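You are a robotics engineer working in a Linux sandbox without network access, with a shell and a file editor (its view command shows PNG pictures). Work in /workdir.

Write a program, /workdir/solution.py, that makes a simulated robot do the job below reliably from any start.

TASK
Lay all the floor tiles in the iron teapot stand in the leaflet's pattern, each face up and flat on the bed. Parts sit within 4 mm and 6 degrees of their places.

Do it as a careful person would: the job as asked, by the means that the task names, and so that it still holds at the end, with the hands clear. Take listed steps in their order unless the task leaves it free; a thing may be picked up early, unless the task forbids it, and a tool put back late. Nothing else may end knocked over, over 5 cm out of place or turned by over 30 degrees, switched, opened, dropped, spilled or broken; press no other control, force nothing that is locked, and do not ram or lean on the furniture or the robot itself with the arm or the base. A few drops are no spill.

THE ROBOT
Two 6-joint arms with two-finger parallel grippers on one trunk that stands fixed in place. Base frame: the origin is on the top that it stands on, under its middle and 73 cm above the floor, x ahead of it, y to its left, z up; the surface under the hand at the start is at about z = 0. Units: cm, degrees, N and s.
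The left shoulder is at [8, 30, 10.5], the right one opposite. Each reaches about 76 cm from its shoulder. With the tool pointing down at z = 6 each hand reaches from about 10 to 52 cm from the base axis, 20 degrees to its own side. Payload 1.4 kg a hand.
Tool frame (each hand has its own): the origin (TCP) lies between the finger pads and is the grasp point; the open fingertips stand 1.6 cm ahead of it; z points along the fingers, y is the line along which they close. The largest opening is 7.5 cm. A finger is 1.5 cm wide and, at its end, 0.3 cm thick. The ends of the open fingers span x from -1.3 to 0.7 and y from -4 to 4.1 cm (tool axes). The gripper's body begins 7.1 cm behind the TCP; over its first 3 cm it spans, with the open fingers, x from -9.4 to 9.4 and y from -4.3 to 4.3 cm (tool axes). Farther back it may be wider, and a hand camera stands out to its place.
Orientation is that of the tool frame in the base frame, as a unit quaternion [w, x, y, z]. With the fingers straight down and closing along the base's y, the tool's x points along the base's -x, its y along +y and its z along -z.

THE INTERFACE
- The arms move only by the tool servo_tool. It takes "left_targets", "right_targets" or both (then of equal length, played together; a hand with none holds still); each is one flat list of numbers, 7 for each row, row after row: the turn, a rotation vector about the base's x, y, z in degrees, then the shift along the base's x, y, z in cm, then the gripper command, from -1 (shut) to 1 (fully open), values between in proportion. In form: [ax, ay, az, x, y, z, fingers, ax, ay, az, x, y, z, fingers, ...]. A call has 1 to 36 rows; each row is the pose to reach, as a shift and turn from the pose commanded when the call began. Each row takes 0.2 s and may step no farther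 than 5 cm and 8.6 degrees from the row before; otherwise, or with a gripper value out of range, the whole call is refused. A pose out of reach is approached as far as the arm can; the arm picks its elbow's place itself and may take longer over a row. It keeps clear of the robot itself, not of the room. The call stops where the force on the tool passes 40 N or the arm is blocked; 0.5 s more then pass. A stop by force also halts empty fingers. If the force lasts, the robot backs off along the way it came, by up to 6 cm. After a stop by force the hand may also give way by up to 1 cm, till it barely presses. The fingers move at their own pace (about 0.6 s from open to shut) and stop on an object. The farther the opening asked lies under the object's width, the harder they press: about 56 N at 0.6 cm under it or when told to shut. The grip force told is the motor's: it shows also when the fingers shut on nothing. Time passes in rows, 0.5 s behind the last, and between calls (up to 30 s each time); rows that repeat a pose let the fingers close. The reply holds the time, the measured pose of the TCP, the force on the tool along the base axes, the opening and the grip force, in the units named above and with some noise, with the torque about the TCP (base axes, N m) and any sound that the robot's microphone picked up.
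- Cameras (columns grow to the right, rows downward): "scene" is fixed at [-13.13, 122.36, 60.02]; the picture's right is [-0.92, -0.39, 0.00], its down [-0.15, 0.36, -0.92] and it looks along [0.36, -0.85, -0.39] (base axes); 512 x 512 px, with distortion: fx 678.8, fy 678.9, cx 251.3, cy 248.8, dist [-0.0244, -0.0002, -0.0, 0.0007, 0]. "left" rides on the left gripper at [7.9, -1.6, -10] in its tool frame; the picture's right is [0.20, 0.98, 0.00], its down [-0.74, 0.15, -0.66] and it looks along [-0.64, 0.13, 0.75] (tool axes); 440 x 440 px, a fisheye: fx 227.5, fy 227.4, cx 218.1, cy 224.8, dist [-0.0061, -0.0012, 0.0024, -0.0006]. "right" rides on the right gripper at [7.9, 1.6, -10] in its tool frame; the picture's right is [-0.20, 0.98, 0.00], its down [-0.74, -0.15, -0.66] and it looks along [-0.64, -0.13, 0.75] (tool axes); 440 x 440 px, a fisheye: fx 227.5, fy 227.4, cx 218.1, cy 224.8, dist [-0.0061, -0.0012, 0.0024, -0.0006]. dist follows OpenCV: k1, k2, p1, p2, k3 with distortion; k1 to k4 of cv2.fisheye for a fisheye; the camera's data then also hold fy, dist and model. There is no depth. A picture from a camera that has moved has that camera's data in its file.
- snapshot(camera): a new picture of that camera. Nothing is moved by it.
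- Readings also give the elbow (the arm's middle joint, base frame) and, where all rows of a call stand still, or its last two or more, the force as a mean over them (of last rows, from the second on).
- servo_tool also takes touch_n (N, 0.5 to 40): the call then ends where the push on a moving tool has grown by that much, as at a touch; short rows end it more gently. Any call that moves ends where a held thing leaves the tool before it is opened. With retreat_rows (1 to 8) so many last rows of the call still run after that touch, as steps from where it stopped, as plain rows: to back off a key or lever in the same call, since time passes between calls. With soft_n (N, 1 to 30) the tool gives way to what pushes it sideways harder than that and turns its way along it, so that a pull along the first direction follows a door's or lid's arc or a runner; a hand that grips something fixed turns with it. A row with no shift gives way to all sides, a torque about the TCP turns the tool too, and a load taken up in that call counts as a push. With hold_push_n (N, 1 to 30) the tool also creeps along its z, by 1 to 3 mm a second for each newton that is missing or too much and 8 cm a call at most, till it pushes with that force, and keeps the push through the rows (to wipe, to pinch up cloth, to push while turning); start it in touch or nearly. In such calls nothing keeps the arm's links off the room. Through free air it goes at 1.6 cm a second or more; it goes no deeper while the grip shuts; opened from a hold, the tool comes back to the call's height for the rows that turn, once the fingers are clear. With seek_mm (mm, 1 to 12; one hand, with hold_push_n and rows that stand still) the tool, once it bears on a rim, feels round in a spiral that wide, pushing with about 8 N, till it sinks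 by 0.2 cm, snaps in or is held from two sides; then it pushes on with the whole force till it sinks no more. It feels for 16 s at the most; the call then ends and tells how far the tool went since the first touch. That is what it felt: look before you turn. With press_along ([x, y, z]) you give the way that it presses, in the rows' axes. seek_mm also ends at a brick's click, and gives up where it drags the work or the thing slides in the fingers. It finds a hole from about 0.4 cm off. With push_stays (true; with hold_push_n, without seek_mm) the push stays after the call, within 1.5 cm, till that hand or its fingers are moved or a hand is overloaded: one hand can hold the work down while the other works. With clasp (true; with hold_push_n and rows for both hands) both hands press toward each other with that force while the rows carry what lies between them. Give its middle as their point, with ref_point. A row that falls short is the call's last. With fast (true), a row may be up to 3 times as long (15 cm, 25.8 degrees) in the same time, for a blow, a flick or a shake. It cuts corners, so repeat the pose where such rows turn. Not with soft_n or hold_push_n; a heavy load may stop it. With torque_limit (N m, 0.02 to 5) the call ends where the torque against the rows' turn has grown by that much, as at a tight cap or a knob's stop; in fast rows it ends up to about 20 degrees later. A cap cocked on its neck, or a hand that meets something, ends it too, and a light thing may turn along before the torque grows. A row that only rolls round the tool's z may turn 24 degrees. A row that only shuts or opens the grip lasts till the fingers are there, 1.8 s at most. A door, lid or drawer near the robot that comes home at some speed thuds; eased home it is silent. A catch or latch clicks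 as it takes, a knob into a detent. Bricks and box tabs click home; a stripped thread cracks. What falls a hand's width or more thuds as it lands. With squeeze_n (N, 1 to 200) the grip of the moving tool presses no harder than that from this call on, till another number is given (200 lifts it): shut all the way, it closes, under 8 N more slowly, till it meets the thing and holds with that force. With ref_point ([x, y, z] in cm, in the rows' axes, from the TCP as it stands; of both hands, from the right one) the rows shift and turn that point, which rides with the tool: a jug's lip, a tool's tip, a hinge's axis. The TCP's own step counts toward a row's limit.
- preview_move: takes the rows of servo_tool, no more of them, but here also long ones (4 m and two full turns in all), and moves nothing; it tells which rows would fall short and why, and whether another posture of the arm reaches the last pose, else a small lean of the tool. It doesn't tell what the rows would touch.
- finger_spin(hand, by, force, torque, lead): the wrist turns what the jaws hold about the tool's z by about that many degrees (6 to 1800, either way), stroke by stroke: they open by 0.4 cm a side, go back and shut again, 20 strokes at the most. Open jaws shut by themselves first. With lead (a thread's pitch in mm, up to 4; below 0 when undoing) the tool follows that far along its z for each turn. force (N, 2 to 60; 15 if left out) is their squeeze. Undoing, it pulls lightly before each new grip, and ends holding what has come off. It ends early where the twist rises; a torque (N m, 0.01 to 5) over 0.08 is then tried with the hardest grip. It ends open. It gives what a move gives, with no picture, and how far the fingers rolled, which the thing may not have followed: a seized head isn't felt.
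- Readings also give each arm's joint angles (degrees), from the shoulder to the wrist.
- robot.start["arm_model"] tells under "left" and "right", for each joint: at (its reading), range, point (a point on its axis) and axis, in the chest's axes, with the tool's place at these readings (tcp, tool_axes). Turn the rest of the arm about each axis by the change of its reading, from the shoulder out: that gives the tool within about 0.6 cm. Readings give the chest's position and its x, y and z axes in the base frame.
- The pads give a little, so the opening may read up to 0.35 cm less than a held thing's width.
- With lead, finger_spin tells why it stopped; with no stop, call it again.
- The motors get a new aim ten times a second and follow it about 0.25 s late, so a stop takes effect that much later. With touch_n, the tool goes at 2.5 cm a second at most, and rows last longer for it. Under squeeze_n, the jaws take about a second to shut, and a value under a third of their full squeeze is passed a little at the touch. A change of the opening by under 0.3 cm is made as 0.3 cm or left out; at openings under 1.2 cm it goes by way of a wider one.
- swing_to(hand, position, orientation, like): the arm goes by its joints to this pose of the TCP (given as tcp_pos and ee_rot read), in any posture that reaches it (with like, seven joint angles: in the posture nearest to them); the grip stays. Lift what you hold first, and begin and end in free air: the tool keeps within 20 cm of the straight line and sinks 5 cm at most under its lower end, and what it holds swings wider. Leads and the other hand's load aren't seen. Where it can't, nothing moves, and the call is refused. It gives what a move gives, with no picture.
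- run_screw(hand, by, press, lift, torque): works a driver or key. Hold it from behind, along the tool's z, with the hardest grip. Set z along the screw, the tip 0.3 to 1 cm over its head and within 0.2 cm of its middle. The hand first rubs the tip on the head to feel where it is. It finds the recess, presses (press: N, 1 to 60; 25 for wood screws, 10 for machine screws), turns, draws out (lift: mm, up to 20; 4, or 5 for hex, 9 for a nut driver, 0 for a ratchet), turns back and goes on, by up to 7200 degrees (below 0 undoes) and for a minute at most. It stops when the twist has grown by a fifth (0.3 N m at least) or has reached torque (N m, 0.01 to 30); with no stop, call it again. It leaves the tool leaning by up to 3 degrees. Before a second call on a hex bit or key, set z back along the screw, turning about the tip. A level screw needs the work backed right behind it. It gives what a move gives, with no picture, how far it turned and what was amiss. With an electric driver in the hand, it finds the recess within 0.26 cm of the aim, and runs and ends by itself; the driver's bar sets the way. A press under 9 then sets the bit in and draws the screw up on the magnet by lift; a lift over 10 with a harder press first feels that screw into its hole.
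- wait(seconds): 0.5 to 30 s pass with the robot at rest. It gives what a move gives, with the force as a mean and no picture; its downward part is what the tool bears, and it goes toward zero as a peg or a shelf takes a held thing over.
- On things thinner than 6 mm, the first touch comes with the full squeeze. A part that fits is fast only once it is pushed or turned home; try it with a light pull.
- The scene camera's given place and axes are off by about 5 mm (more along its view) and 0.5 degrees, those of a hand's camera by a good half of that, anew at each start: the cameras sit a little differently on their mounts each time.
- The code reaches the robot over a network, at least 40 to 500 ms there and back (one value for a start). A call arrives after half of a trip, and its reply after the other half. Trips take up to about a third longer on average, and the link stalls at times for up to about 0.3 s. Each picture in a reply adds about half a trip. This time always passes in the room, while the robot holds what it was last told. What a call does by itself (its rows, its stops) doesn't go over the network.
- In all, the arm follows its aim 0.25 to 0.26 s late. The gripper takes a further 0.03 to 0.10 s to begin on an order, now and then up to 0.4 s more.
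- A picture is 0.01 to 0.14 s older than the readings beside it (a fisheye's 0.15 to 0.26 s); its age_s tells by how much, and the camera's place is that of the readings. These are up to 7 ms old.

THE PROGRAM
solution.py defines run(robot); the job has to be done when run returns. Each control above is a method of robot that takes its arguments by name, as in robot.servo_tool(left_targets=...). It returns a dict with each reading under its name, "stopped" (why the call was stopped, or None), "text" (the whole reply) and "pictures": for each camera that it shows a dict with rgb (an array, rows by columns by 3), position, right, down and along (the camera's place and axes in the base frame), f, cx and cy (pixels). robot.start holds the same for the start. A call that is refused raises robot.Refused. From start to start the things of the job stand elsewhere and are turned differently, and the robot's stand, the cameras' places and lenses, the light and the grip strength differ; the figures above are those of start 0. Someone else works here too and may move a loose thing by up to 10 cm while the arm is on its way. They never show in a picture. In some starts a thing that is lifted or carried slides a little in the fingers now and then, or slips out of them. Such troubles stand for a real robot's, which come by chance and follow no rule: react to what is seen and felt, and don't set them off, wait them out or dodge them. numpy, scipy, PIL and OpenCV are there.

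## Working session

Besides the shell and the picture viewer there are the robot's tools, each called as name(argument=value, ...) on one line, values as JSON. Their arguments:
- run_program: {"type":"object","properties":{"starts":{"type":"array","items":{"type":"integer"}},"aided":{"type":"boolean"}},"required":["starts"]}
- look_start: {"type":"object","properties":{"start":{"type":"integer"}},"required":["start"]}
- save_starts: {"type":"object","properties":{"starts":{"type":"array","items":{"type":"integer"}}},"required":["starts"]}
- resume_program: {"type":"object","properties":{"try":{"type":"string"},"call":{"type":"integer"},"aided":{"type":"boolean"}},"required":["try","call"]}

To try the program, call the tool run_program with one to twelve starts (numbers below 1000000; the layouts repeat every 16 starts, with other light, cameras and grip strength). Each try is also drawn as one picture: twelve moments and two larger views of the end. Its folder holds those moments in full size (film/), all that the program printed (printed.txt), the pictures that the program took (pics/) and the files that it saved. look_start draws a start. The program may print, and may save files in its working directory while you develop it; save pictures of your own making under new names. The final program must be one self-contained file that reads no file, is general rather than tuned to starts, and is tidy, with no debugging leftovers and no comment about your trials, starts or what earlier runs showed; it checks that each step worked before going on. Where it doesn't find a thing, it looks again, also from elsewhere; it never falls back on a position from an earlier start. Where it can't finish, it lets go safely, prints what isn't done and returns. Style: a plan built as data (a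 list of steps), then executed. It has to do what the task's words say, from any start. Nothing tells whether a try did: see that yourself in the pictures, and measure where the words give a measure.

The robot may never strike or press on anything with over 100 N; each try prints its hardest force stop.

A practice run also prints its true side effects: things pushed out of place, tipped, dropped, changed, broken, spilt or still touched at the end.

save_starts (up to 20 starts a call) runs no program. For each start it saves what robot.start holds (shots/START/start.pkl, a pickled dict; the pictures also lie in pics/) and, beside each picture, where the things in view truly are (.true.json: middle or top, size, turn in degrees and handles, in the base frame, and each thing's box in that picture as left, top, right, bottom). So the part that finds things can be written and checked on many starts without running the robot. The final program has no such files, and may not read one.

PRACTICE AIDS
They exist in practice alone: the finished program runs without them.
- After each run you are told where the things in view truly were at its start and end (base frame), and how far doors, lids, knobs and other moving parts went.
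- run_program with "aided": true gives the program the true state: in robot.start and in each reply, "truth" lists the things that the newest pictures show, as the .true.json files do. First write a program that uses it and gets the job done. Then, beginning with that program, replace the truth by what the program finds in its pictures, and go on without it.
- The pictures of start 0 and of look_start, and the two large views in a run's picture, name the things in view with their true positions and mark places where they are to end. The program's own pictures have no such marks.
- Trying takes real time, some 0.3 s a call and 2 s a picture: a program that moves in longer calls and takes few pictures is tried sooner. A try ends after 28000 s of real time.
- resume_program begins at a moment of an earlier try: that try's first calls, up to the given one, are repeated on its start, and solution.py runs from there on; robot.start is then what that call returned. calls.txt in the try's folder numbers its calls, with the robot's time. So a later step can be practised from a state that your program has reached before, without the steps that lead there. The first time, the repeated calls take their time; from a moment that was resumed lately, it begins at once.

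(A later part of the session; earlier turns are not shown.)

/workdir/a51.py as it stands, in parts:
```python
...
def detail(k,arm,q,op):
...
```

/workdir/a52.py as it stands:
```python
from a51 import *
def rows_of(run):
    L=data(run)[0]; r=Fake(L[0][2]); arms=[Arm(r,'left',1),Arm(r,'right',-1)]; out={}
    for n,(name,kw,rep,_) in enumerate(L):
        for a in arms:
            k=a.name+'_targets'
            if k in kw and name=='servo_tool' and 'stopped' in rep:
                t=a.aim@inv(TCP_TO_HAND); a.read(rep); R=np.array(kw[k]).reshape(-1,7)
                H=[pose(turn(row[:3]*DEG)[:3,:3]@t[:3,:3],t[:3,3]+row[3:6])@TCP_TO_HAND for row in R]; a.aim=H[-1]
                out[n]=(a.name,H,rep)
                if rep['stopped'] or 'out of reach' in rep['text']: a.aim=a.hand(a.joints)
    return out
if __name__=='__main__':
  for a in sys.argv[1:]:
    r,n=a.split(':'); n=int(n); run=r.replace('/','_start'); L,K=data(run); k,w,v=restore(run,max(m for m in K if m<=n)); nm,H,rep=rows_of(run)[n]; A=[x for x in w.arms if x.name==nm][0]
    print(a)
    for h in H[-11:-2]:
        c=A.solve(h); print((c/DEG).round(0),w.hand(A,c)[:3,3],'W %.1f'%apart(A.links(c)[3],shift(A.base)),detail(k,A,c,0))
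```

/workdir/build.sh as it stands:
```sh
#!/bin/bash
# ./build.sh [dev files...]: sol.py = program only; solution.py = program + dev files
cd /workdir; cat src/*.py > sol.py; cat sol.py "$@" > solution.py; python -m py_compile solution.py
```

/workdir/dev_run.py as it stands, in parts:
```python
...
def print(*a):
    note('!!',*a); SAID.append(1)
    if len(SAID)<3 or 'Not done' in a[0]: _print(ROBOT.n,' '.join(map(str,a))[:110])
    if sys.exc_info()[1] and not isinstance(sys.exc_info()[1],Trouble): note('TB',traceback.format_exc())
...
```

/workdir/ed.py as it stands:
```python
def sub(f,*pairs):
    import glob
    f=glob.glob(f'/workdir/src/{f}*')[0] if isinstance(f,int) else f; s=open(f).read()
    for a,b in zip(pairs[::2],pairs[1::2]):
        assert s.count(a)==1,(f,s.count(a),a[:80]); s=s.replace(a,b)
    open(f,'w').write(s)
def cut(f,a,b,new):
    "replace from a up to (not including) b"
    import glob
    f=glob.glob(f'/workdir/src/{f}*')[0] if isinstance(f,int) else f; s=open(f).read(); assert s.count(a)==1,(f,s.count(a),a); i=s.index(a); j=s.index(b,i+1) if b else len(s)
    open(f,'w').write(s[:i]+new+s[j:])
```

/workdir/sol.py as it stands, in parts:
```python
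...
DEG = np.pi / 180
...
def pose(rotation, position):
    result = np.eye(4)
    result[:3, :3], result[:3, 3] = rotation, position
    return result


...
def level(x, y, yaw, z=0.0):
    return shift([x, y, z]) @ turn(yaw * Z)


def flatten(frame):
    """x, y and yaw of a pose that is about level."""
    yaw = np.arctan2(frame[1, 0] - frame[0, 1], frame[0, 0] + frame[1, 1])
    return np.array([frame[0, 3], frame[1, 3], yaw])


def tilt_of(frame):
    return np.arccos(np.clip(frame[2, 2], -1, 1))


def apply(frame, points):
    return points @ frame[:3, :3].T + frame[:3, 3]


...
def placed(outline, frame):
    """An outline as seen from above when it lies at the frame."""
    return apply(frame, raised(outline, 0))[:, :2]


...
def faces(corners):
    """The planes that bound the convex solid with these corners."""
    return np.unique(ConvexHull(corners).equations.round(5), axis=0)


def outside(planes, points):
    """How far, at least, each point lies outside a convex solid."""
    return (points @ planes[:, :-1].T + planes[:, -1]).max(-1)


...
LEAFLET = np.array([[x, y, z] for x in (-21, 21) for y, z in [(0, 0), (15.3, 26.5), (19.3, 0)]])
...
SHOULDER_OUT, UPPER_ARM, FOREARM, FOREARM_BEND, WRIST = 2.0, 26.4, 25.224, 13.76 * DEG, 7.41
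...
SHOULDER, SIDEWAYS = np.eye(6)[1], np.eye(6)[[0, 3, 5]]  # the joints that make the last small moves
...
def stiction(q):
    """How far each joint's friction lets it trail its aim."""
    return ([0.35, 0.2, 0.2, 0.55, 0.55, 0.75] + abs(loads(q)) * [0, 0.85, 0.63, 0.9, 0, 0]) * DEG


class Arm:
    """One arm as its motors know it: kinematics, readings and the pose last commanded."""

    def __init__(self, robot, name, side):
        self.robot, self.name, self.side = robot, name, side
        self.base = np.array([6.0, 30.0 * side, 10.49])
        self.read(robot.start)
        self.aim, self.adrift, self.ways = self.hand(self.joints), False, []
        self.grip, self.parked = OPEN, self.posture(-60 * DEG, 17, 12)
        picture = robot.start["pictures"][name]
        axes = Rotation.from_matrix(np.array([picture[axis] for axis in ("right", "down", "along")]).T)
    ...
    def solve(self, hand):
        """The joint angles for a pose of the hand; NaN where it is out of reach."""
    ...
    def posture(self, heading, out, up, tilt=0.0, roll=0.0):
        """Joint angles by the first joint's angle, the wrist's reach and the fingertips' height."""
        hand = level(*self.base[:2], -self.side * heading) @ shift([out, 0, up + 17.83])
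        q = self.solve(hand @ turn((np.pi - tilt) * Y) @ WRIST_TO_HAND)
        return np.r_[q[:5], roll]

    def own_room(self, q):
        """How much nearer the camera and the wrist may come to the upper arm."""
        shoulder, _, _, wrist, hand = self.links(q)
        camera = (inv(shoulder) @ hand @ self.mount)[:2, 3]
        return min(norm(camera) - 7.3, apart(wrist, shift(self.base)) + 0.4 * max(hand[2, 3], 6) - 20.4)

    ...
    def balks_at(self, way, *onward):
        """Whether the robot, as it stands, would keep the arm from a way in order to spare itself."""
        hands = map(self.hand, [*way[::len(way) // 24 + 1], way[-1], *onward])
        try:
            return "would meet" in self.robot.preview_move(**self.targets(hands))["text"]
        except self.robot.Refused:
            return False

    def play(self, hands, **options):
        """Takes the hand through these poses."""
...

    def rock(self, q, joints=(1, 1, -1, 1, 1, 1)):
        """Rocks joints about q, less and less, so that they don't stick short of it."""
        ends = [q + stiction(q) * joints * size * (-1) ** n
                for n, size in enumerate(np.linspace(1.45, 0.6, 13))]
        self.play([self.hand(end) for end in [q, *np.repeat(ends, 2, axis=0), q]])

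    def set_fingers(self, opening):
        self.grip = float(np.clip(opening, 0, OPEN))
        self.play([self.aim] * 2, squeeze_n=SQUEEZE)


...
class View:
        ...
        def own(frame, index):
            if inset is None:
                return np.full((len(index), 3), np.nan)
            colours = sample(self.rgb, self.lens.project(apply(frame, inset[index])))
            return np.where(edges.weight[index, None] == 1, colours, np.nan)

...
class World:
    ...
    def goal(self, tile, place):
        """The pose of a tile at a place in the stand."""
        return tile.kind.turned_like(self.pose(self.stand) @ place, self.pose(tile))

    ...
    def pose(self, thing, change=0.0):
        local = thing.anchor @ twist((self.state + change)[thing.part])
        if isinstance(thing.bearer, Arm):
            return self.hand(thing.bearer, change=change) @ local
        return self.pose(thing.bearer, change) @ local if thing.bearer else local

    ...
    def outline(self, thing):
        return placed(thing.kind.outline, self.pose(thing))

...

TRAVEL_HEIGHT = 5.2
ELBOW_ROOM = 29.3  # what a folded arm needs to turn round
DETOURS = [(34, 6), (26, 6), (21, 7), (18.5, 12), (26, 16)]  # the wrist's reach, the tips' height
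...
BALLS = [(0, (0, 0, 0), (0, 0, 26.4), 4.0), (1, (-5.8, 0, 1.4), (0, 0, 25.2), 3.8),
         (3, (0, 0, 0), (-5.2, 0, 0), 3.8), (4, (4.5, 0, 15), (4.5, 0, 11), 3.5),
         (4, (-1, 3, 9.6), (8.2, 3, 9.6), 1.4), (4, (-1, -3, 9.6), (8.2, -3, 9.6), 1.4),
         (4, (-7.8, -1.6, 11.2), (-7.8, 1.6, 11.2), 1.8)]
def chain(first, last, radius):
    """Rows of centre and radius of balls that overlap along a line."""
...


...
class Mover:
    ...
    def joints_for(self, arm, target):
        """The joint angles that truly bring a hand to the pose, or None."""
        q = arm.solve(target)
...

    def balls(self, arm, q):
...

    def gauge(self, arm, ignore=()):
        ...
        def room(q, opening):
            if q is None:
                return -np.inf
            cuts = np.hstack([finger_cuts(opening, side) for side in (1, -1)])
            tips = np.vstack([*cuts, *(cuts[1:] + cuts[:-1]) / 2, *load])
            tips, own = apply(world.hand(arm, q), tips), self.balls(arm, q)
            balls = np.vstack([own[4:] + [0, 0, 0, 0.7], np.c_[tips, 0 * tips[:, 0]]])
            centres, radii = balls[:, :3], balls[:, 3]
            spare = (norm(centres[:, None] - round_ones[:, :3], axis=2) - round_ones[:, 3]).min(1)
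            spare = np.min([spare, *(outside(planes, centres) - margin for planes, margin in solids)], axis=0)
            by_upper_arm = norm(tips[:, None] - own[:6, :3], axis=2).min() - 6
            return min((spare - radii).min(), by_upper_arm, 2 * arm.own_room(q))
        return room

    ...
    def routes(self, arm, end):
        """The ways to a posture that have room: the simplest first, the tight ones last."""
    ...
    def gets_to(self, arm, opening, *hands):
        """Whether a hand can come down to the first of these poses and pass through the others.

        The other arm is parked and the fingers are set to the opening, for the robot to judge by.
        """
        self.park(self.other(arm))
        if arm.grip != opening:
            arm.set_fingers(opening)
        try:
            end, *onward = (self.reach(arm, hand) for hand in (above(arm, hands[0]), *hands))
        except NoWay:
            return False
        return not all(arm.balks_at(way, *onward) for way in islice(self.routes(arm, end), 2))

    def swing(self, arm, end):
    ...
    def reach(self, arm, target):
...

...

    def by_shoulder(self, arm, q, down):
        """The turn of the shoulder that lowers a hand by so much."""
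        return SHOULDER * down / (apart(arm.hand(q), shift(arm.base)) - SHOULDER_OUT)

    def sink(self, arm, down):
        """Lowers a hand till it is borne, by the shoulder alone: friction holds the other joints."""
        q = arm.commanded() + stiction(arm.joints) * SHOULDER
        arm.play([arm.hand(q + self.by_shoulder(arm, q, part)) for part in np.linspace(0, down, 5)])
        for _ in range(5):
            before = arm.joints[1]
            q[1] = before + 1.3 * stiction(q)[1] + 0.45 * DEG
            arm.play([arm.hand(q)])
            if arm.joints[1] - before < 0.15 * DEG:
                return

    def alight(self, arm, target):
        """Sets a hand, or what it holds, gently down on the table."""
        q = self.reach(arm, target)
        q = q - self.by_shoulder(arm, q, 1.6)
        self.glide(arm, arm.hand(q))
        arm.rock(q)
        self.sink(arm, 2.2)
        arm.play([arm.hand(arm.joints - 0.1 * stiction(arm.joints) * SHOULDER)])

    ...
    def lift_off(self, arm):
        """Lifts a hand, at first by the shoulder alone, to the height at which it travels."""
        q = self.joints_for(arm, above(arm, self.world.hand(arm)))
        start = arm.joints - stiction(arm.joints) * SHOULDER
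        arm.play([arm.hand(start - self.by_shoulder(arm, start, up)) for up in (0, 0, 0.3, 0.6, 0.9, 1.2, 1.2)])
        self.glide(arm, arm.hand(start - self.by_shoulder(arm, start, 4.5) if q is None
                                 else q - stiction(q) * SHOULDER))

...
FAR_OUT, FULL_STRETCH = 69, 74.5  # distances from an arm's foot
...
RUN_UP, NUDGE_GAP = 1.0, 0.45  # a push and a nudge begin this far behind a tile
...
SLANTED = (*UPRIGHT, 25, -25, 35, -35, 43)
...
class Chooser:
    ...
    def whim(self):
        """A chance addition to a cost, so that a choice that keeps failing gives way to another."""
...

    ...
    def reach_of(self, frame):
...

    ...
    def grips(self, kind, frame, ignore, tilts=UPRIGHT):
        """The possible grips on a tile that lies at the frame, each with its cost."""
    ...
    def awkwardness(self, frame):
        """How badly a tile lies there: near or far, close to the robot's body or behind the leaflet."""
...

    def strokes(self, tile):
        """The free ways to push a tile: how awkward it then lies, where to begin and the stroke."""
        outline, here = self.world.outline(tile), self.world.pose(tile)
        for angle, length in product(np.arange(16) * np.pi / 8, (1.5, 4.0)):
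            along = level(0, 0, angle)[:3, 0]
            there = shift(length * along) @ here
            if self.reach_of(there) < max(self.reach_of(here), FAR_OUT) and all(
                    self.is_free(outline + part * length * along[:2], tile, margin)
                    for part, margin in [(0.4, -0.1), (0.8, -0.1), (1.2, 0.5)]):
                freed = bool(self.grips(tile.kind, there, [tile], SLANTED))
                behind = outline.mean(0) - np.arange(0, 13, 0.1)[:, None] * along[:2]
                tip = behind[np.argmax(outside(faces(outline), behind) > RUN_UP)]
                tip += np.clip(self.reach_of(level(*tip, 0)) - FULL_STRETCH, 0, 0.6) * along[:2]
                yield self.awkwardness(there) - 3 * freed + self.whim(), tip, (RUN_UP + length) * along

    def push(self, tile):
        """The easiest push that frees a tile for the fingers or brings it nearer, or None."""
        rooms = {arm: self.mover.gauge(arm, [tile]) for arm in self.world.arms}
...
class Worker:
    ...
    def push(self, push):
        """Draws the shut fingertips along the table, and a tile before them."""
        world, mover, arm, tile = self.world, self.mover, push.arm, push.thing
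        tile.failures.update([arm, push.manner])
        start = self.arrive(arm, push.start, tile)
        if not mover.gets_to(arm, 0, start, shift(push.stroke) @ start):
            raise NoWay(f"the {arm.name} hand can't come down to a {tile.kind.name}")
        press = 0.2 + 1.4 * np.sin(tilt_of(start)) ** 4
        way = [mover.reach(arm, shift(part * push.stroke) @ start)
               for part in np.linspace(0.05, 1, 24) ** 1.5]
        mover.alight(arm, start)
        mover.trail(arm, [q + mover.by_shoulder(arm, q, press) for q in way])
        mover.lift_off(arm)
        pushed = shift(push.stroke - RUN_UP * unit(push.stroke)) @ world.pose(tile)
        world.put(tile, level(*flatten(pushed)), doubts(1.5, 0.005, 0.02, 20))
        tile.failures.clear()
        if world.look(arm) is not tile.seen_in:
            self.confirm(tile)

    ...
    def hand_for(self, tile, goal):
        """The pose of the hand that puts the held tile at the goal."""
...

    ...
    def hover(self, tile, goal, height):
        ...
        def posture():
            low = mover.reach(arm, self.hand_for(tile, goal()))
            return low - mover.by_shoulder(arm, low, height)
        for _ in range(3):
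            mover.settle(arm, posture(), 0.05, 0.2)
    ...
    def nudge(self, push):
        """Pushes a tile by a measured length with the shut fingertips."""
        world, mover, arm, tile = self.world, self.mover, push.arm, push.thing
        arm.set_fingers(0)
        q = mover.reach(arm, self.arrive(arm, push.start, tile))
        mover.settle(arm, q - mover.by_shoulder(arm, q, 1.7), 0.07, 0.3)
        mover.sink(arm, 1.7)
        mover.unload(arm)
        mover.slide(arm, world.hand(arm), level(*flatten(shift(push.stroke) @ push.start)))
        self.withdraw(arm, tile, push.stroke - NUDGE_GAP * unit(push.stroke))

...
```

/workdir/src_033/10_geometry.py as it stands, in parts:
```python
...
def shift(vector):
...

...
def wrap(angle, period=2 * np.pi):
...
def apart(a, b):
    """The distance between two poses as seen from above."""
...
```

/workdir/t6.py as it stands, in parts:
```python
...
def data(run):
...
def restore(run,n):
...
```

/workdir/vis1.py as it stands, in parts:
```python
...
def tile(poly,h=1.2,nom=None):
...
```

```bash
cd /workdir && python3 a51.py 033/210:1166:1171 031/130:1180:1183 | cut -c1-200; cat > a54.py <<'EOF'
from a52 import *
import glob
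names=sum([[f'L{i}']*len(chain(*e,r)) for i,(kk,*e,r) in enumerate(BALLS)],[])[4:]
for d in sorted(glob.glob('runs/03[13]_start*')):
    run=d[5:]; L,K=data(run); k,w,v=restore(run,sorted(K)[len(K)//2]); best={}
    bases=apply(inv(w.leaflet),np.array([a.base for a in w.arms])); wall=np.array([[0,-1,0,max(*LEAFLET[:,1],*bases[:,1]+ELBOW_ROOM)]])
    sol={'leaf':faces(LEAFLET)@inv(w.leaflet),'wall':wall@inv(w.leaflet)}
    for n,(nm,H,rep) in rows_of(run).items():
        A=[x for x in w.arms if x.name==nm][0]
        for h in H[-1:] if n>48 else []:
            c=A.solve(h)
            if np.isnan(c).any() or h[2,3]>4: continue
            B=k.mover.balls(A,c)[4:]
            for o,pl in sol.items():
                D=outside(pl,B[:,:3])-.6-B[:,3]-.7; i=D.argmin(); nn=o+names[i]
                if D[i]<min(1.5,best.get(nn,(9,))[0]): best[nn]=(round(D[i],1),n)
    if best: print(run,{a:tuple(map(float,b)) for a,b in best.items()})
EOF
python3 a54.py | cut -c1-200
```

```text
1166 [131.   4. 132.  66.  86. -75.] [-0.2  1.3  0.5 -0.8  0.4  0.3] [-0.42 18.08 -0.1 ]  trunk 2.8 tip-[ 6. 23.  1.] other 29.4 L1-[  2. -23.  35.] cam 9.7 wrist 4.4 up 6.9
1167 [130.   3. 131.  68.  85. -76.] [-0.6 -0.1 -0.4  0.8  0.  -0.4] [-0.51 17.95  0.63]  trunk 2.9 tip-[ 6. 23.  1.] other 29.0 L1-[  2. -23.  35.] cam 9.8 wrist 4.3 up 6.8
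1168 [120.   5. 126.  66.  90. -86.] [-0.4  0.9 -0.6 -1.3  0.9 -0.5] [ 0.79 12.19  0.82]  trunk -0.3 L2-[-4.  0. 17.] other 24.0 L1-[  2. -23.  35.] cam 14.4 wrist 6.7 up 11.0
1169 [119.  -0. 125.  69.  89. -86.] [-0.5 -1.2 -0.3  0.3 -0.1 -0.6] [ 0.67 12.42  2.69]  trunk -0.7 L2-[-4.  0. 20.] other 24.3 L1-[  2. -23.  35.] cam 13.9 wrist 5.6 up 10.3
1170 [119.   0. 119.  79.  89. -86.] [-0.4 -0.4 -0.9  0.7 -0.  -0.4] [ 1.03 13.    5.68]  trunk -1.4 L2-[-5.  0. 22.] other 23.1 L1-[  2. -23.  35.] cam 13.9 wrist 6.1 up 10.0
1182 [121.  -2. 122.  78.  90. -88.] [ 0.1 -0.4 -0.8  0.6  0.1 -0.1] [ 1.39 13.95  5.66]  trunk -0.1 L2-[-5.  0. 22.] other 24.4 L1-[  2. -23.  35.] cam 13.7 wrist 4.9 up 8.7
031_start128 {'leafL2': (0.6, 815.0)}
031_start130 {'leafL3': (-1.9, 245.0), 'leafL5': (-0.7, 263.0), 'leafL6': (-0.7, 279.0)}
031_start131 {'leafL3': (-1.2, 246.0), 'leafL5': (-1.7, 282.0), 'leafL4': (0.6, 851.0)}
031_start132 {'leafL5': (-1.1, 116.0), 'leafL4': (-0.7, 561.0)}
031_start133 {'leafL4': (0.5, 112.0), 'leafL6': (0.8, 142.0), 'leafL5': (0.6, 644.0)}
031_start140 {'leafL5': (0.4, 60.0)}
031_start143 {'leafL5': (1.2, 66.0)}
031_start146 {'leafL3': (-1.8, 234.0), 'leafL5': (-0.7, 335.0)}
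033_start134 {'leafL4': (-0.5, 60.0), 'leafL5': (1.3, 582.0)}
033_start135 {'leafL4': (0.5, 440.0), 'leafL2': (1.2, 773.0)}
033_start138 {'leafL6': (-1.2, 67.0)}
033_start141 {'leafL6': (1.2, 60.0)}
033_start142 {'leafL6': (-0.3, 134.0), 'leafL4': (0.7, 527.0)}
033_start156 {'leafL5': (0.3, 60.0)}
033_start163 {'leafL3': (-1.8, 251.0), 'leafL6': (-1.0, 271.0), 'leafL5': (-1.8, 290.0), 'leafL4': (1.0, 774.0)}
033_start164 {'leafL5': (-1.2, 118.0), 'leafL4': (0.7, 137.0)}
033_start210 {'leafL5': (-2.0, 235.0), 'leafL4': (-2.1, 237.0), 'leafL6': (-0.9, 288.0)}
```

```bash
cd /workdir && grep -n "def slope" -A8 src/10_geometry.py && python3 - <<'EOF'
from ed import *
sub(60,'(3, (0, 0, 0), (-5.2, 0, 0), 3.8)','(3, (0, 0, 0), (-6.6, 0, 0), 3.5)',
'''            spare = np.min([spare, *(outside(planes, centres) - margin for planes, margin in solids)], axis=0)
            by_upper_arm = norm(tips[:, None] - own[:6, :3], axis=2).min() - 6
            return min((spare - radii).min(), by_upper_arm, 2 * arm.own_room(q))
''','''            by_things = min((outside(planes, centres) - radii).min() - margin for planes, margin in solids)
            by_upper_arm = norm(tips[:, None] - own[:6, :3], axis=2).min() - 6
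            return min(by_robot, 2 * by_robot, by_things, by_upper_arm, 2 * arm.own_room(q))
''',
'''            spare = (norm(centres[:, None] - round_ones[:, :3], axis=2) - round_ones[:, 3]).min(1)
''','''            by_robot = (norm(round_ones[:, None, :3] - centres, axis=2) - round_ones[:, 3:] - radii).min()
''')
cut(60,'    def by_shoulder(','    def sink(','''    def by_shoulder(self, arm, q, down):
        """The turn of the shoulder that lowers a hand by so much; close to its foot, all joints help."""
        hand = arm.hand(q)
        lever = apart(hand, shift(arm.base)) - SHOULDER_OUT
        lower = arm.solve(shift(-0.1 * Z) @ hand) if lever < SHORT_LEVER and hand[2, 3] < 7 else q * np.nan
        return SHOULDER * down / lever if np.isnan(lower).any() else wrap(lower - q) * down / 0.1

''')
sub(60,'ELBOW_ROOM = 29.3','SHORT_LEVER = 13\nELBOW_ROOM = 29.3')
EOF
grep -n "def wrap" -A3 src/10_geometry.py; cat a39.py
```

```text
100:def slope(function, size, step=1e-4):
101-    """The Jacobian of a function at zero."""
102-    base = function(np.zeros(size))
103-    return np.array([function(step * e) - base for e in np.eye(size)]).T / step
104-
105-
106-def rectangle(length, width):
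107-    return np.array([[-1, -1], [1, -1], [1, 1], [-1, 1]]) * [length / 2, width / 2]
108-
83:def wrap(angle, period=2 * np.pi):
84-    return (angle + period / 2) % period - period / 2
85-
86-
from t6 import *
import sol
def options(self,tile):
    rooms = {arm: self.mover.gauge(arm, [tile]) for arm in self.world.arms}; best={}
    for (cost, tip, stroke), manner in product(self.strokes(tile), product(list(rooms)[:1], PUSHING, (0, 85, -85))):
        arm, tilt, roll = manner
        for veer in (0, 18, -18, 35, -35):
            start = (level(*tip, bearing(tip - arm.base[:2]) + veer * DEG, 0.9) @ turn(-tilt * DEG * Y) @ turn(roll * DEG * Z))
            q=self.mover.joints_for(arm,start)
            if q is None: continue
            way=[shift(p*stroke)@start for p in (0,.5,1)]+[above(arm,start)]
            rs=[rooms[arm](self.mover.joints_for(arm,h),0) for h in way]; tight=min(9,-min(0,*rs))
            c=cost+abs(tilt/45)**3+abs(roll)/500+abs(veer)/40+6*tight+max(0,33-q[2]/DEG)/4
            key=tuple(stroke[:2].round(1))
            if c<best.get(key,(1e9,))[0]: best[key]=(round(c,1),round(cost,1),tilt,roll,veer,np.round(rs,1),round(q[2]/DEG),round(norm(tip-arm.base[:2]),1))
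    for k_,v in sorted(best.items(),key=lambda kv:kv[1][0])[:9]: print(np.array(k_),*v)
for n in (221,255):
    k,w,v=restore('031_start146',n); w.study(v); t=max(w.tiles,key=lambda t:w.pose(t)[0,3]); print(n,flatten(w.pose(t))); options(k.choose,t)
a=w.arms[0]
for tilt in (45,52,58,62,64,66,68,72,76):
    for roll in (0,85,-85):
        room=k.mover.gauge(a,w.things); rs=[r for r in np.arange(60,82,.2) if k.mover.joints_for(a,level(6+r,30,0,.9)@turn(-tilt*DEG*Y)@turn(roll*DEG*Z)) is not None]
        w.leaflet=None; print((tilt,roll,round(float(max(rs)),1),round(float(room(k.mover.joints_for(a,level(6+max(rs),30,0,.9)@turn(-tilt*DEG*Y)@turn(roll*DEG*Z)),0)),1)),end=' ')
    print()
```

```bash
cd /workdir && python3 - <<'EOF'
from ed import *
sub(60,'SHORT_LEVER = 13\n','')
cut(60,'    def by_shoulder(','    def sink(','''    def by_shoulder(self, arm, q, down):
        """The turn of the shoulder that lowers a hand by so much."""
        return SHOULDER * down / (apart(arm.hand(q), shift(arm.base)) - SHOULDER_OUT)

    def lowered(self, arm, q, down):
        """The posture with the hand so much lower: by the shoulder alone, unless close to its foot."""
        hand = arm.hand(q)
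        if apart(hand, shift(arm.base)) < BY_FOOT:
            return arm.solve(shift(-down * Z) @ hand)
        return q + self.by_shoulder(arm, q, down)

''')
sub(60,'TRAVEL_HEIGHT = 5.2\n','TRAVEL_HEIGHT, BY_FOOT = 5.2, 15\n',
'''"""Lowers a hand till it is borne, by the shoulder alone: friction holds the other joints."""''','''"""Lowers a hand till it is borne. Friction holds the joints that take no part in this."""''',
'arm.hand(q + self.by_shoulder(arm, q, part))','arm.hand(self.lowered(arm, q, part))',
'''        q = self.reach(arm, target)
        q = q - self.by_shoulder(arm, q, 1.6)
''','''        q = self.lowered(arm, self.reach(arm, target), -1.6)
''',
'arm.hand(start - self.by_shoulder(arm, start, up))','arm.hand(self.lowered(arm, start, -up))',
'''        return not all(arm.balks_at(way, *onward) for way in islice(self.routes(arm, end), 2))
''','''        onward = [*rocking(onward[0])[:2], *onward]
        return not all(arm.balks_at(way, *onward) for way in islice(self.routes(arm, end), 2))
''')
sub(80,'[q + mover.by_shoulder(arm, q, press) for q in way]','[mover.lowered(arm, q, press) for q in way]',
'''            low = mover.reach(arm, self.hand_for(tile, goal()))
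            return low - mover.by_shoulder(arm, low, height)
''','''            return mover.lowered(arm, mover.reach(arm, self.hand_for(tile, goal())), -height)
''',
'q - mover.by_shoulder(arm, q, 1.7)','mover.lowered(arm, q, -1.7)')
cut(30,'    def rock(','    def set_fingers(','''    def rock(self, q, joints=1):
        """Rocks joints about q, so that they don't stick short of it."""
        self.play([self.hand(end) for end in [q, *np.repeat(rocking(q, joints), 2, axis=0), q]])

''')
sub(30,'''

class Arm:''','''

def rocking(q, joints=1):
    """Postures to either side of q, nearer and nearer to it."""
    sizes = np.linspace(1.45, 0.6, 13) * (-1) ** np.arange(13)
    return q + sizes[:, None] * stiction(q) * [1, 1, -1, 1, 1, 1] * joints


class Arm:''')
EOF
./build.sh; cat > a55.py <<'EOF'
from a51 import *
def options(k,tile,top=7):
    self=k.choose; got=[]
    k.mover.gets_to=lambda arm,op,a,b:(got.append((arm,a,b)),len(got)>=top)[1]
    self.push(tile)
    for arm,a,b in got:
        q=k.mover.joints_for(arm,a); print('  ',arm.name,(b-a)[:2,3],a[:2,3],'tilt %.0f'%(tilt_of(a)/DEG),(q/DEG).round(),detail(k,arm,q,0)[:75])
if __name__=='__main__':
  for run,n in (('034_start92',54),):
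    k,w,v=restore(run,n); t=min(w.tiles,key=lambda t:w.pose(t)[0,3]); print(flatten(w.pose(t)))
    print([(round(c,1),tip.round(1),s[:2].round(1)) for c,tip,s in sorted(k.choose.strokes(t),key=itemgetter(0))])
    for h in (-60,-20):
        for a in w.arms: a.parked=a.posture(h*DEG,17,12)
        print(h); options(k,t,12)
EOF
python3 a55.py | sed 's/np.float64//g; s/array//g' | cut -c1-900
```

```text
[ 0.28 20.55  2.03]
[((30.1), ([ 0.8, 25.7]), ([-0., -5.])), ((32.8), ([ 1.9, 23.5]), ([-1. , -2.3])), ((33.3), ([ 2.4, 22.4]), ([-1.8, -1.8])), ((33.8), ([ 2.8, 21.6]), ([-2.3, -1. ])), ((35.4), ([ 0.8, 25.7]), ([-0. , -2.5])), ((37.3), ([ 3.2, 20.8]), ([-2.5,  0. ])), ((37.7), ([ 3.8, 19.5]), ([-2.3,  1. ])), ((38.0), ([ 5. , 16.6]), ([-1.8,  1.8]))]
-60
   left [-0. -5.] [ 1.12 25.7 ] tilt 35 [137.  -2. 141.  73. 100.  66.]  trunk 0.1 tip-[ 6. 23.  1.] other 33.3 L1-[  2. -23.  35.] cam 6.1 wrist -
   left [-0. -5.] [ 0.89 25.7 ] tilt 35 [133.  -2. 141.  72.  72. -63.]  trunk -0.0 tip-[ 6. 28.  1.] other 32.1 L1-[  2. -23.  35.] cam 1.8 wrist 
   left [-0. -5.] [ 0.99 25.7 ] tilt 35 [144.  -2. 141.  73.  76. -68.]  trunk 0.0 tip-[ 6. 28.  1.] other 35.6 L1-[  2. -23.  35.] cam 3.3 wrist -
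   left [-0. -5.] [ 1.15 25.7 ] tilt 35 [148.  -3. 141.  72. 104.  61.]  trunk -0.0 tip-[ 6. 28.  1.] other 37.0 L1-[  2. -23.  35.] cam 4.7 wrist 
   left [-1.77  1.77] [ 5.14 16.66] tilt 20 [ 81.  -3. 135.  68.  92.  72.]  trunk 1.3 tip-[ 6. 23.  1.] other 24.2 L2-[  4. -27.  24.] cam 11.0 wrist 
   right [-1.77  1.77] [ 5.13 16.65] tilt 20 [ 96.  28.  95.  39.  90. -80.]  trunk 1.3 tip-[ 6. 23.  1.] other 2.9 L2-[ 4. 27. 24.] cam 27.3 wrist 22.6
   left [-1.77  1.77] [ 5.16 16.68] tilt 20 [ 88.  -2. 134.  67.  96.  61.]  trunk 1.1 tip-[ 6. 23.  1.] other 22.7 L2-[  4. -27.  24.] cam 9.0 wrist 2
   left [-1.77  1.77] [ 5.16 16.68] tilt 20 [113.  -7. 138.  68.  87. -85.]  trunk 0.3 L2-[-3.  0. 15.] other 26.4 L1-[  2. -23.  35.] cam 9.5 wrist 0.
   right [-1.77  1.77] [ 5.15 16.67] tilt 20 [ 98.  32.  88.  43.  96. -61.]  trunk 1.2 tip-[ 6. 23.  1.] other 2.1 L2-[ 4. 27. 24.] cam 23.7 wrist 24.5
   right [-1.77  1.77] [ 5.15 16.67] tilt 20 [86. 26. 98. 38. 92. 98.]  trunk 1.3 tip-[ 6. 23.  1.] other 4.6 L2-[ 4. 27. 24.] cam 32.1 wrist 21.4
   left [-1.77  1.77] [ 5.07 16.59] tilt 20 [ 79.   3. 132.  64.  81.  18.]  trunk 1.0 tip-[ 6. 23.  1.] other 22.8 L2-[  4. -27.  24.] cam 2.8 wrist 4
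   left [-1.77  1.77] [ 5.1  16.62] tilt 35 [ 76.  19. 124.  71.  78.  13.]  trunk 1.1 tip-[ 6. 23.  1.] other 20.6 L1-[  3. -25.  28.] cam 3.5 wrist 8
-20
   left [-0. -5.] [ 1.12 25.7 ] tilt 35 [137.  -2. 141.  73. 100.  66.]  trunk 0.1 tip-[ 6. 23.  1.] other 36.4 L1-[ -0. -28.  31.] cam 6.1 wrist -
   left [-0. -5.] [ 0.89 25.7 ] tilt 35 [133.  -2. 141.  72.  72. -63.]  trunk -0.0 tip-[ 6. 28.  1.] other 35.2 L1-[ -0. -28.  31.] cam 1.8 wrist 
   left [-0. -5.] [ 0.99 25.7 ] tilt 35 [144.  -2. 141.  73.  76. -68.]  trunk 0.0 tip-[ 6. 28.  1.] other 38.6 L1-[ -0. -28.  31.] cam 3.3 wrist -
   right [-0. -5.] [ 0.66 25.7 ] tilt 35 [ 96.  35.  90.  22.  78. -99.]  trunk -0.5 tip-[ 6. 23.  1.] other 0.9 L6-[ 8. 31. 10.] cam 33.9 wrist 26.
   left [-0. -5.] [ 1.15 25.7 ] tilt 35 [148.  -3. 141.  72. 104.  61.]  trunk -0.0 tip-[ 6. 28.  1.] other 40.1 L1-[ -2. -27.  35.] cam 4.7 wrist 
   left [-1.77  1.77] [ 5.14 16.66] tilt 20 [ 81.  -3. 135.  68.  92.  72.]  trunk 1.3 tip-[ 6. 23.  1.] other 25.8 L2-[  5. -30.  17.] cam 11.0 wrist 
   right [-1.77  1.77] [ 5.13 16.65] tilt 20 [ 96.  28.  95.  39.  90. -80.]  trunk 1.3 tip-[ 6. 23.  1.] other 4.5 L2-[ 2. 29. 24.] cam 27.3 wrist 22.6
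   left [-1.77  1.77] [ 5.16 16.68] tilt 20 [ 88.  -2. 134.  67.  96.  61.]  trunk 1.1 tip-[ 6. 23.  1.] other 24.4 L2-[  4. -29.  21.] cam 9.0 wrist 2
   left [-1.77  1.77] [ 5.16 16.68] tilt 20 [113.  -7. 138.  68.  87. -85.]  trunk 0.3 L2-[-3.  0. 15.] other 28.9 L2-[  2. -29.  24.] cam 9.5 wrist 0.
   right [-1.77  1.77] [ 5.15 16.67] tilt 20 [ 98.  32.  88.  43.  96. -61.]  trunk 1.2 tip-[ 6. 23.  1.] other 3.2 L2-[ 2. 29. 24.] cam 23.7 wrist 24.5
   right [-1.77  1.77] [ 5.15 16.67] tilt 20 [86. 26. 98. 38. 92. 98.]  trunk 1.3 tip-[ 6. 23.  1.] other 6.4 L2-[ 4. 29. 21.] cam 32.1 wrist 21.4
   left [-1.77  1.77] [ 5.07 16.59] tilt 20 [ 79.   3. 132.  64.  81.  18.]  trunk 1.0 tip-[ 6. 23.  1.] other 24.0 L2-[  5. -30.  17.] cam 2.8 wrist 4
```

```bash
cd /workdir && python3 - <<'EOF'
from ed import *
sub(70,'''                freed = bool(self.grips(tile.kind, there, [tile], SLANTED))
                behind = outline.mean(0) - np.arange(0, 13, 0.1)[:, None] * along[:2]
                tip = behind[np.argmax(outside(faces(outline), behind) > RUN_UP)]
                tip += np.clip(self.reach_of(level(*tip, 0)) - FULL_STRETCH, 0, 0.6) * along[:2]
                yield self.awkwardness(there) - 3 * freed + self.whim(), tip, (RUN_UP + length) * along
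''','''                freed = bool(self.grips(tile.kind, there, [tile], SLANTED))
                cost = self.awkwardness(there) - 3 * freed + self.whim()
                for aside in (0, 0.8, -0.8) if self.reach_of(here) < BY_FOOT else (0,):
                    behind = outline.mean(0) + placed(np.c_[-np.arange(0, 13, 0.1), np.full(130, aside)], heading)
                    tip = behind[np.argmax(outside(faces(outline), behind) > RUN_UP)]
                    tip += np.clip(self.reach_of(level(*tip, 0)) - FULL_STRETCH, 0, 0.6) * along[:2]
                    yield cost + abs(aside), tip, (RUN_UP + length) * along
''','''            along = level(0, 0, angle)[:3, 0]
''','''            heading = level(0, 0, angle)
            along = heading[:3, 0]
''')
EOF
./build.sh; cat > a56.py <<'EOF'
from a55 import *
for run,n,at in (('034_start92',54,(0,20)),('034_start134',0,(6,16)),('033_start137',390,(14,-23)),('033_start137',600,(12,-42)),('033_start137',880,(1,-17)),('031_start152',150,(7,-45)),('034_start116',0,(13,-23)),('033_start210',1130,(0,15))):
    K=data(run)[1]; k,w,v=restore(run,min(m for m in K if m>=n)); t=min(w.tiles,key=lambda t:norm(w.pose(t)[:2,3]-at)); print(run,t.kind.name,flatten(w.pose(t)))
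    for h in (-60,-20):
        for a in w.arms: a.parked=a.posture(h*DEG,17,12)
        G=k.choose.grips(t.kind,w.pose(t),[t],SLANTED); print(h,[f'{g.arm.name[0]}{g.degrees}/{g.tilt}' for g in sorted(G,key=G.get)])
        if not G: options(k,t,5)
EOF
python3 a56.py | cut -c1-170
```

```text
034_start92 large triangle [ 0.28 20.55  2.03]
-60 []
   left [-0. -5.] [ 0.24 26.6 ] tilt 35 [154.  -2. 140.  73.  76. -68.]  trunk 0.5 tip-[ 6. 28.  1.] other 38.8 L6-[  4. -27.  24.] cam 3.4 wrist 0
   left [-0. -5.] [ 0.15 26.6 ] tilt 35 [143.  -2. 140.  72.  73. -63.]  trunk 0.5 tip-[ 6. 28.  1.] other 35.4 L1-[  2. -23.  35.] cam 1.9 wrist 0
   left [-0. -5.] [ 0.34 26.6 ] tilt 35 [147.  -2. 141.  73. 100.  66.]  trunk 0.7 tip-[ 6. 28.  1.] other 36.7 L1-[  2. -23.  35.] cam 6.2 wrist -
   left [-0. -5.] [ 1.12 25.7 ] tilt 35 [137.  -2. 141.  73. 100.  66.]  trunk 0.1 tip-[ 6. 23.  1.] other 33.3 L1-[  2. -23.  35.] cam 6.1 wrist -
   left [-0. -5.] [ 0.89 25.7 ] tilt 35 [133.  -2. 141.  72.  72. -63.]  trunk -0.0 tip-[ 6. 28.  1.] other 32.1 L1-[  2. -23.  35.] cam 1.8 wrist 
-20 []
   left [-0. -5.] [ 0.24 26.6 ] tilt 35 [154.  -2. 140.  73.  76. -68.]  trunk 0.5 tip-[ 6. 28.  1.] other 40.0 L6-[  5. -30.  17.] cam 3.4 wrist 0
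   left [-0. -5.] [ 0.15 26.6 ] tilt 35 [143.  -2. 140.  72.  73. -63.]  trunk 0.5 tip-[ 6. 28.  1.] other 38.4 L1-[ -0. -28.  31.] cam 1.9 wrist 0
   left [-0. -5.] [ 0.34 26.6 ] tilt 35 [147.  -2. 141.  73. 100.  66.]  trunk 0.7 tip-[ 6. 28.  1.] other 39.8 L1-[ -2. -27.  35.] cam 6.2 wrist -
   left [-0. -5.] [ 1.12 25.7 ] tilt 35 [137.  -2. 141.  73. 100.  66.]  trunk 0.1 tip-[ 6. 23.  1.] other 36.4 L1-[ -0. -28.  31.] cam 6.1 wrist -
   left [-0. -5.] [ 0.89 25.7 ] tilt 35 [133.  -2. 141.  72.  72. -63.]  trunk -0.0 tip-[ 6. 28.  1.] other 35.2 L1-[ -0. -28.  31.] cam 1.8 wrist 
034_start134 large triangle [ 5.79 15.88  2.67]
-60 []
   left [ 4.62 -1.91] [ 2.89 17.9 ] tilt 20 [ 93.  -5. 136.  65.  94.  71.]  trunk 0.8 tip-[ 6. 23.  1.] other 23.4 L2-[  3. -25.  28.] cam 10.5 wrist 
   right [ 4.62 -1.91] [ 2.88 17.88] tilt 20 [ 99.  32.  90.  39.  93. -77.]  trunk 0.7 tip-[ 6. 23.  1.] other 2.7 L2-[ 4. 27. 24.] cam 27.1 wrist 24.5
   right [ 4.62 -1.91] [ 2.88 17.88] tilt 20 [87. 32. 89. 39. 88. 81.]  trunk 0.4 tip-[ 6. 23.  1.] other 1.9 L2-[ 4. 27. 24.] cam 30.0 wrist 24.5
   right [ 4.62 -1.91] [ 2.94 18.02] tilt 35 [ 86.  23. 110.  12.  86.  82.]  trunk 0.5 tip-[ 6. 23.  1.] other 6.3 L2-[ 4. 27. 24.] cam 31.2 wrist 20.6
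   left [ 4.62 -1.91] [ 2.88 17.88] tilt 20 [ 86.  -7. 139.  66.  91.  82.]  trunk 0.6 tip-[ 6. 23.  1.] other 24.8 L2-[  3. -25.  28.] cam 12.0 wrist 
-20 []
   left [ 4.62 -1.91] [ 2.89 17.9 ] tilt 20 [ 93.  -5. 136.  65.  94.  71.]  trunk 0.8 tip-[ 6. 23.  1.] other 25.2 L2-[  4. -29.  21.] cam 10.5 wrist 
   right [ 4.62 -1.91] [ 2.88 17.88] tilt 20 [ 99.  32.  90.  39.  93. -77.]  trunk 0.7 tip-[ 6. 23.  1.] other 3.7 L2-[ 2. 29. 24.] cam 27.1 wrist 24.5
   right [ 4.62 -1.91] [ 2.88 17.88] tilt 20 [87. 32. 89. 39. 88. 81.]  trunk 0.4 tip-[ 6. 23.  1.] other 3.5 L2-[ 4. 29. 21.] cam 30.0 wrist 24.5
   right [ 4.62 -1.91] [ 2.94 18.02] tilt 35 [ 86.  23. 110.  12.  86.  82.]  trunk 0.5 tip-[ 6. 23.  1.] other 8.0 L2-[ 4. 29. 21.] cam 31.2 wrist 20.6
   left [ 4.62 -1.91] [ 2.88 17.88] tilt 20 [ 86.  -7. 139.  66.  91.  82.]  trunk 0.6 tip-[ 6. 23.  1.] other 26.6 L2-[  4. -29.  21.] cam 12.0 wrist 
033_start137 small triangle [ 13.82 -23.34  -2.25]
-60 ['l0/35', 'l0/43']
-20 ['l0/35', 'l0/43']
033_start137 red flower [ 13.13 -41.64   0.42]
-60 ['r0/-25', 'r270/-25', 'r0/-35', 'r270/-35']
-20 ['r0/-25', 'r270/-25', 'r0/-35', 'r270/-35']
033_start137 blue flower [  1.21 -17.17   1.01]
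-60 ['r90/-25', 'r90/-35']
-20 ['l90/0', 'r90/-25', 'r90/-35']
031_start152 long border [  8.83 -44.7    0.09]
-60 ['r0/-25', 'r0/-35', 'r180/-35']
-20 ['r0/-25', 'r0/-35', 'r180/-35']
034_start116 large triangle [ 13.05 -22.85  -2.66]
-60 ['l180/-25']
-20 ['l180/-25']
033_start210 large triangle [-0.53 15.32  1.25]
-60 []
   right [ 3.54 -3.54] [-1.86 17.22] tilt 20 [96. 28. 94. 33. 92. 98.]  trunk 2.9 L1-[-7.  0. 27.] other 2.2 L2-[ 4. 27. 24.] cam 32.9 wrist 23.4 
   right [ 4.62 -1.91] [-3.11 16.75] tilt 35 [ 94.  21. 112.   7.  83.  79.]  trunk 2.0 L1-[-4.  0. 20.] other 5.7 L2-[ 4. 27. 24.] cam 30.7 wrist 20.3 
   right [ 4.62 -1.91] [-3.15 16.64] tilt 20 [98. 27. 95. 33. 92. 98.]  trunk 2.0 L1-[-7.  0. 27.] other 3.1 L2-[ 4. 27. 24.] cam 32.9 wrist 23.1 
   right [ 3.54 -3.54] [-1.77 17.32] tilt 35 [ 97.  20. 114.   7.  97.  97.]  trunk 0.2 L1-[-4.  0. 20.] other 7.0 L2-[ 3. 25. 28.] cam 33.9 wrist 19.4 
   right [ 3.54 -3.54] [-1.96 17.12] tilt 45 [ 92.  25. 105.   9.  59. -34.]  trunk 1.4 L6-[0. 0. 1.] other 3.1 L2-[ 4. 27. 24.] cam 28.0 wrist 22.7 up 
-20 []
   right [ 3.54 -3.54] [-1.89 17.19] tilt 20 [93. 31. 90. 34. 85. 78.]  trunk 2.9 tip-[ 6. 23.  1.] other 2.3 L2-[ 2. 29. 24.] cam 29.8 wrist 24.7
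   right [ 1.91 -4.62] [-0.98 17.65] tilt 20 [92. 31. 89. 35. 85. 78.]  trunk 2.2 tip-[ 6. 23.  1.] other 2.1 L2-[ 2. 29. 24.] cam 29.8 wrist 25.0
   right [ 3.54 -3.54] [-1.86 17.22] tilt 20 [96. 28. 94. 33. 92. 98.]  trunk 2.9 L1-[-7.  0. 27.] other 3.7 L2-[ 2. 29. 24.] cam 32.9 wrist 23.4 
   right [ 4.62 -1.91] [-3.16 16.62] tilt 20 [95. 30. 91. 34. 85. 78.]  trunk 3.6 L1-[-7.  0. 27.] other 2.7 L2-[ 2. 29. 24.] cam 29.8 wrist 24.3 
   right [ 1.91 -4.62] [-0.93 17.67] tilt 20 [95. 29. 93. 34. 92. 98.]  trunk 2.8 tip-[ 6. 23.  1.] other 3.3 L2-[ 2. 29. 24.] cam 32.9 wrist 23.7
```

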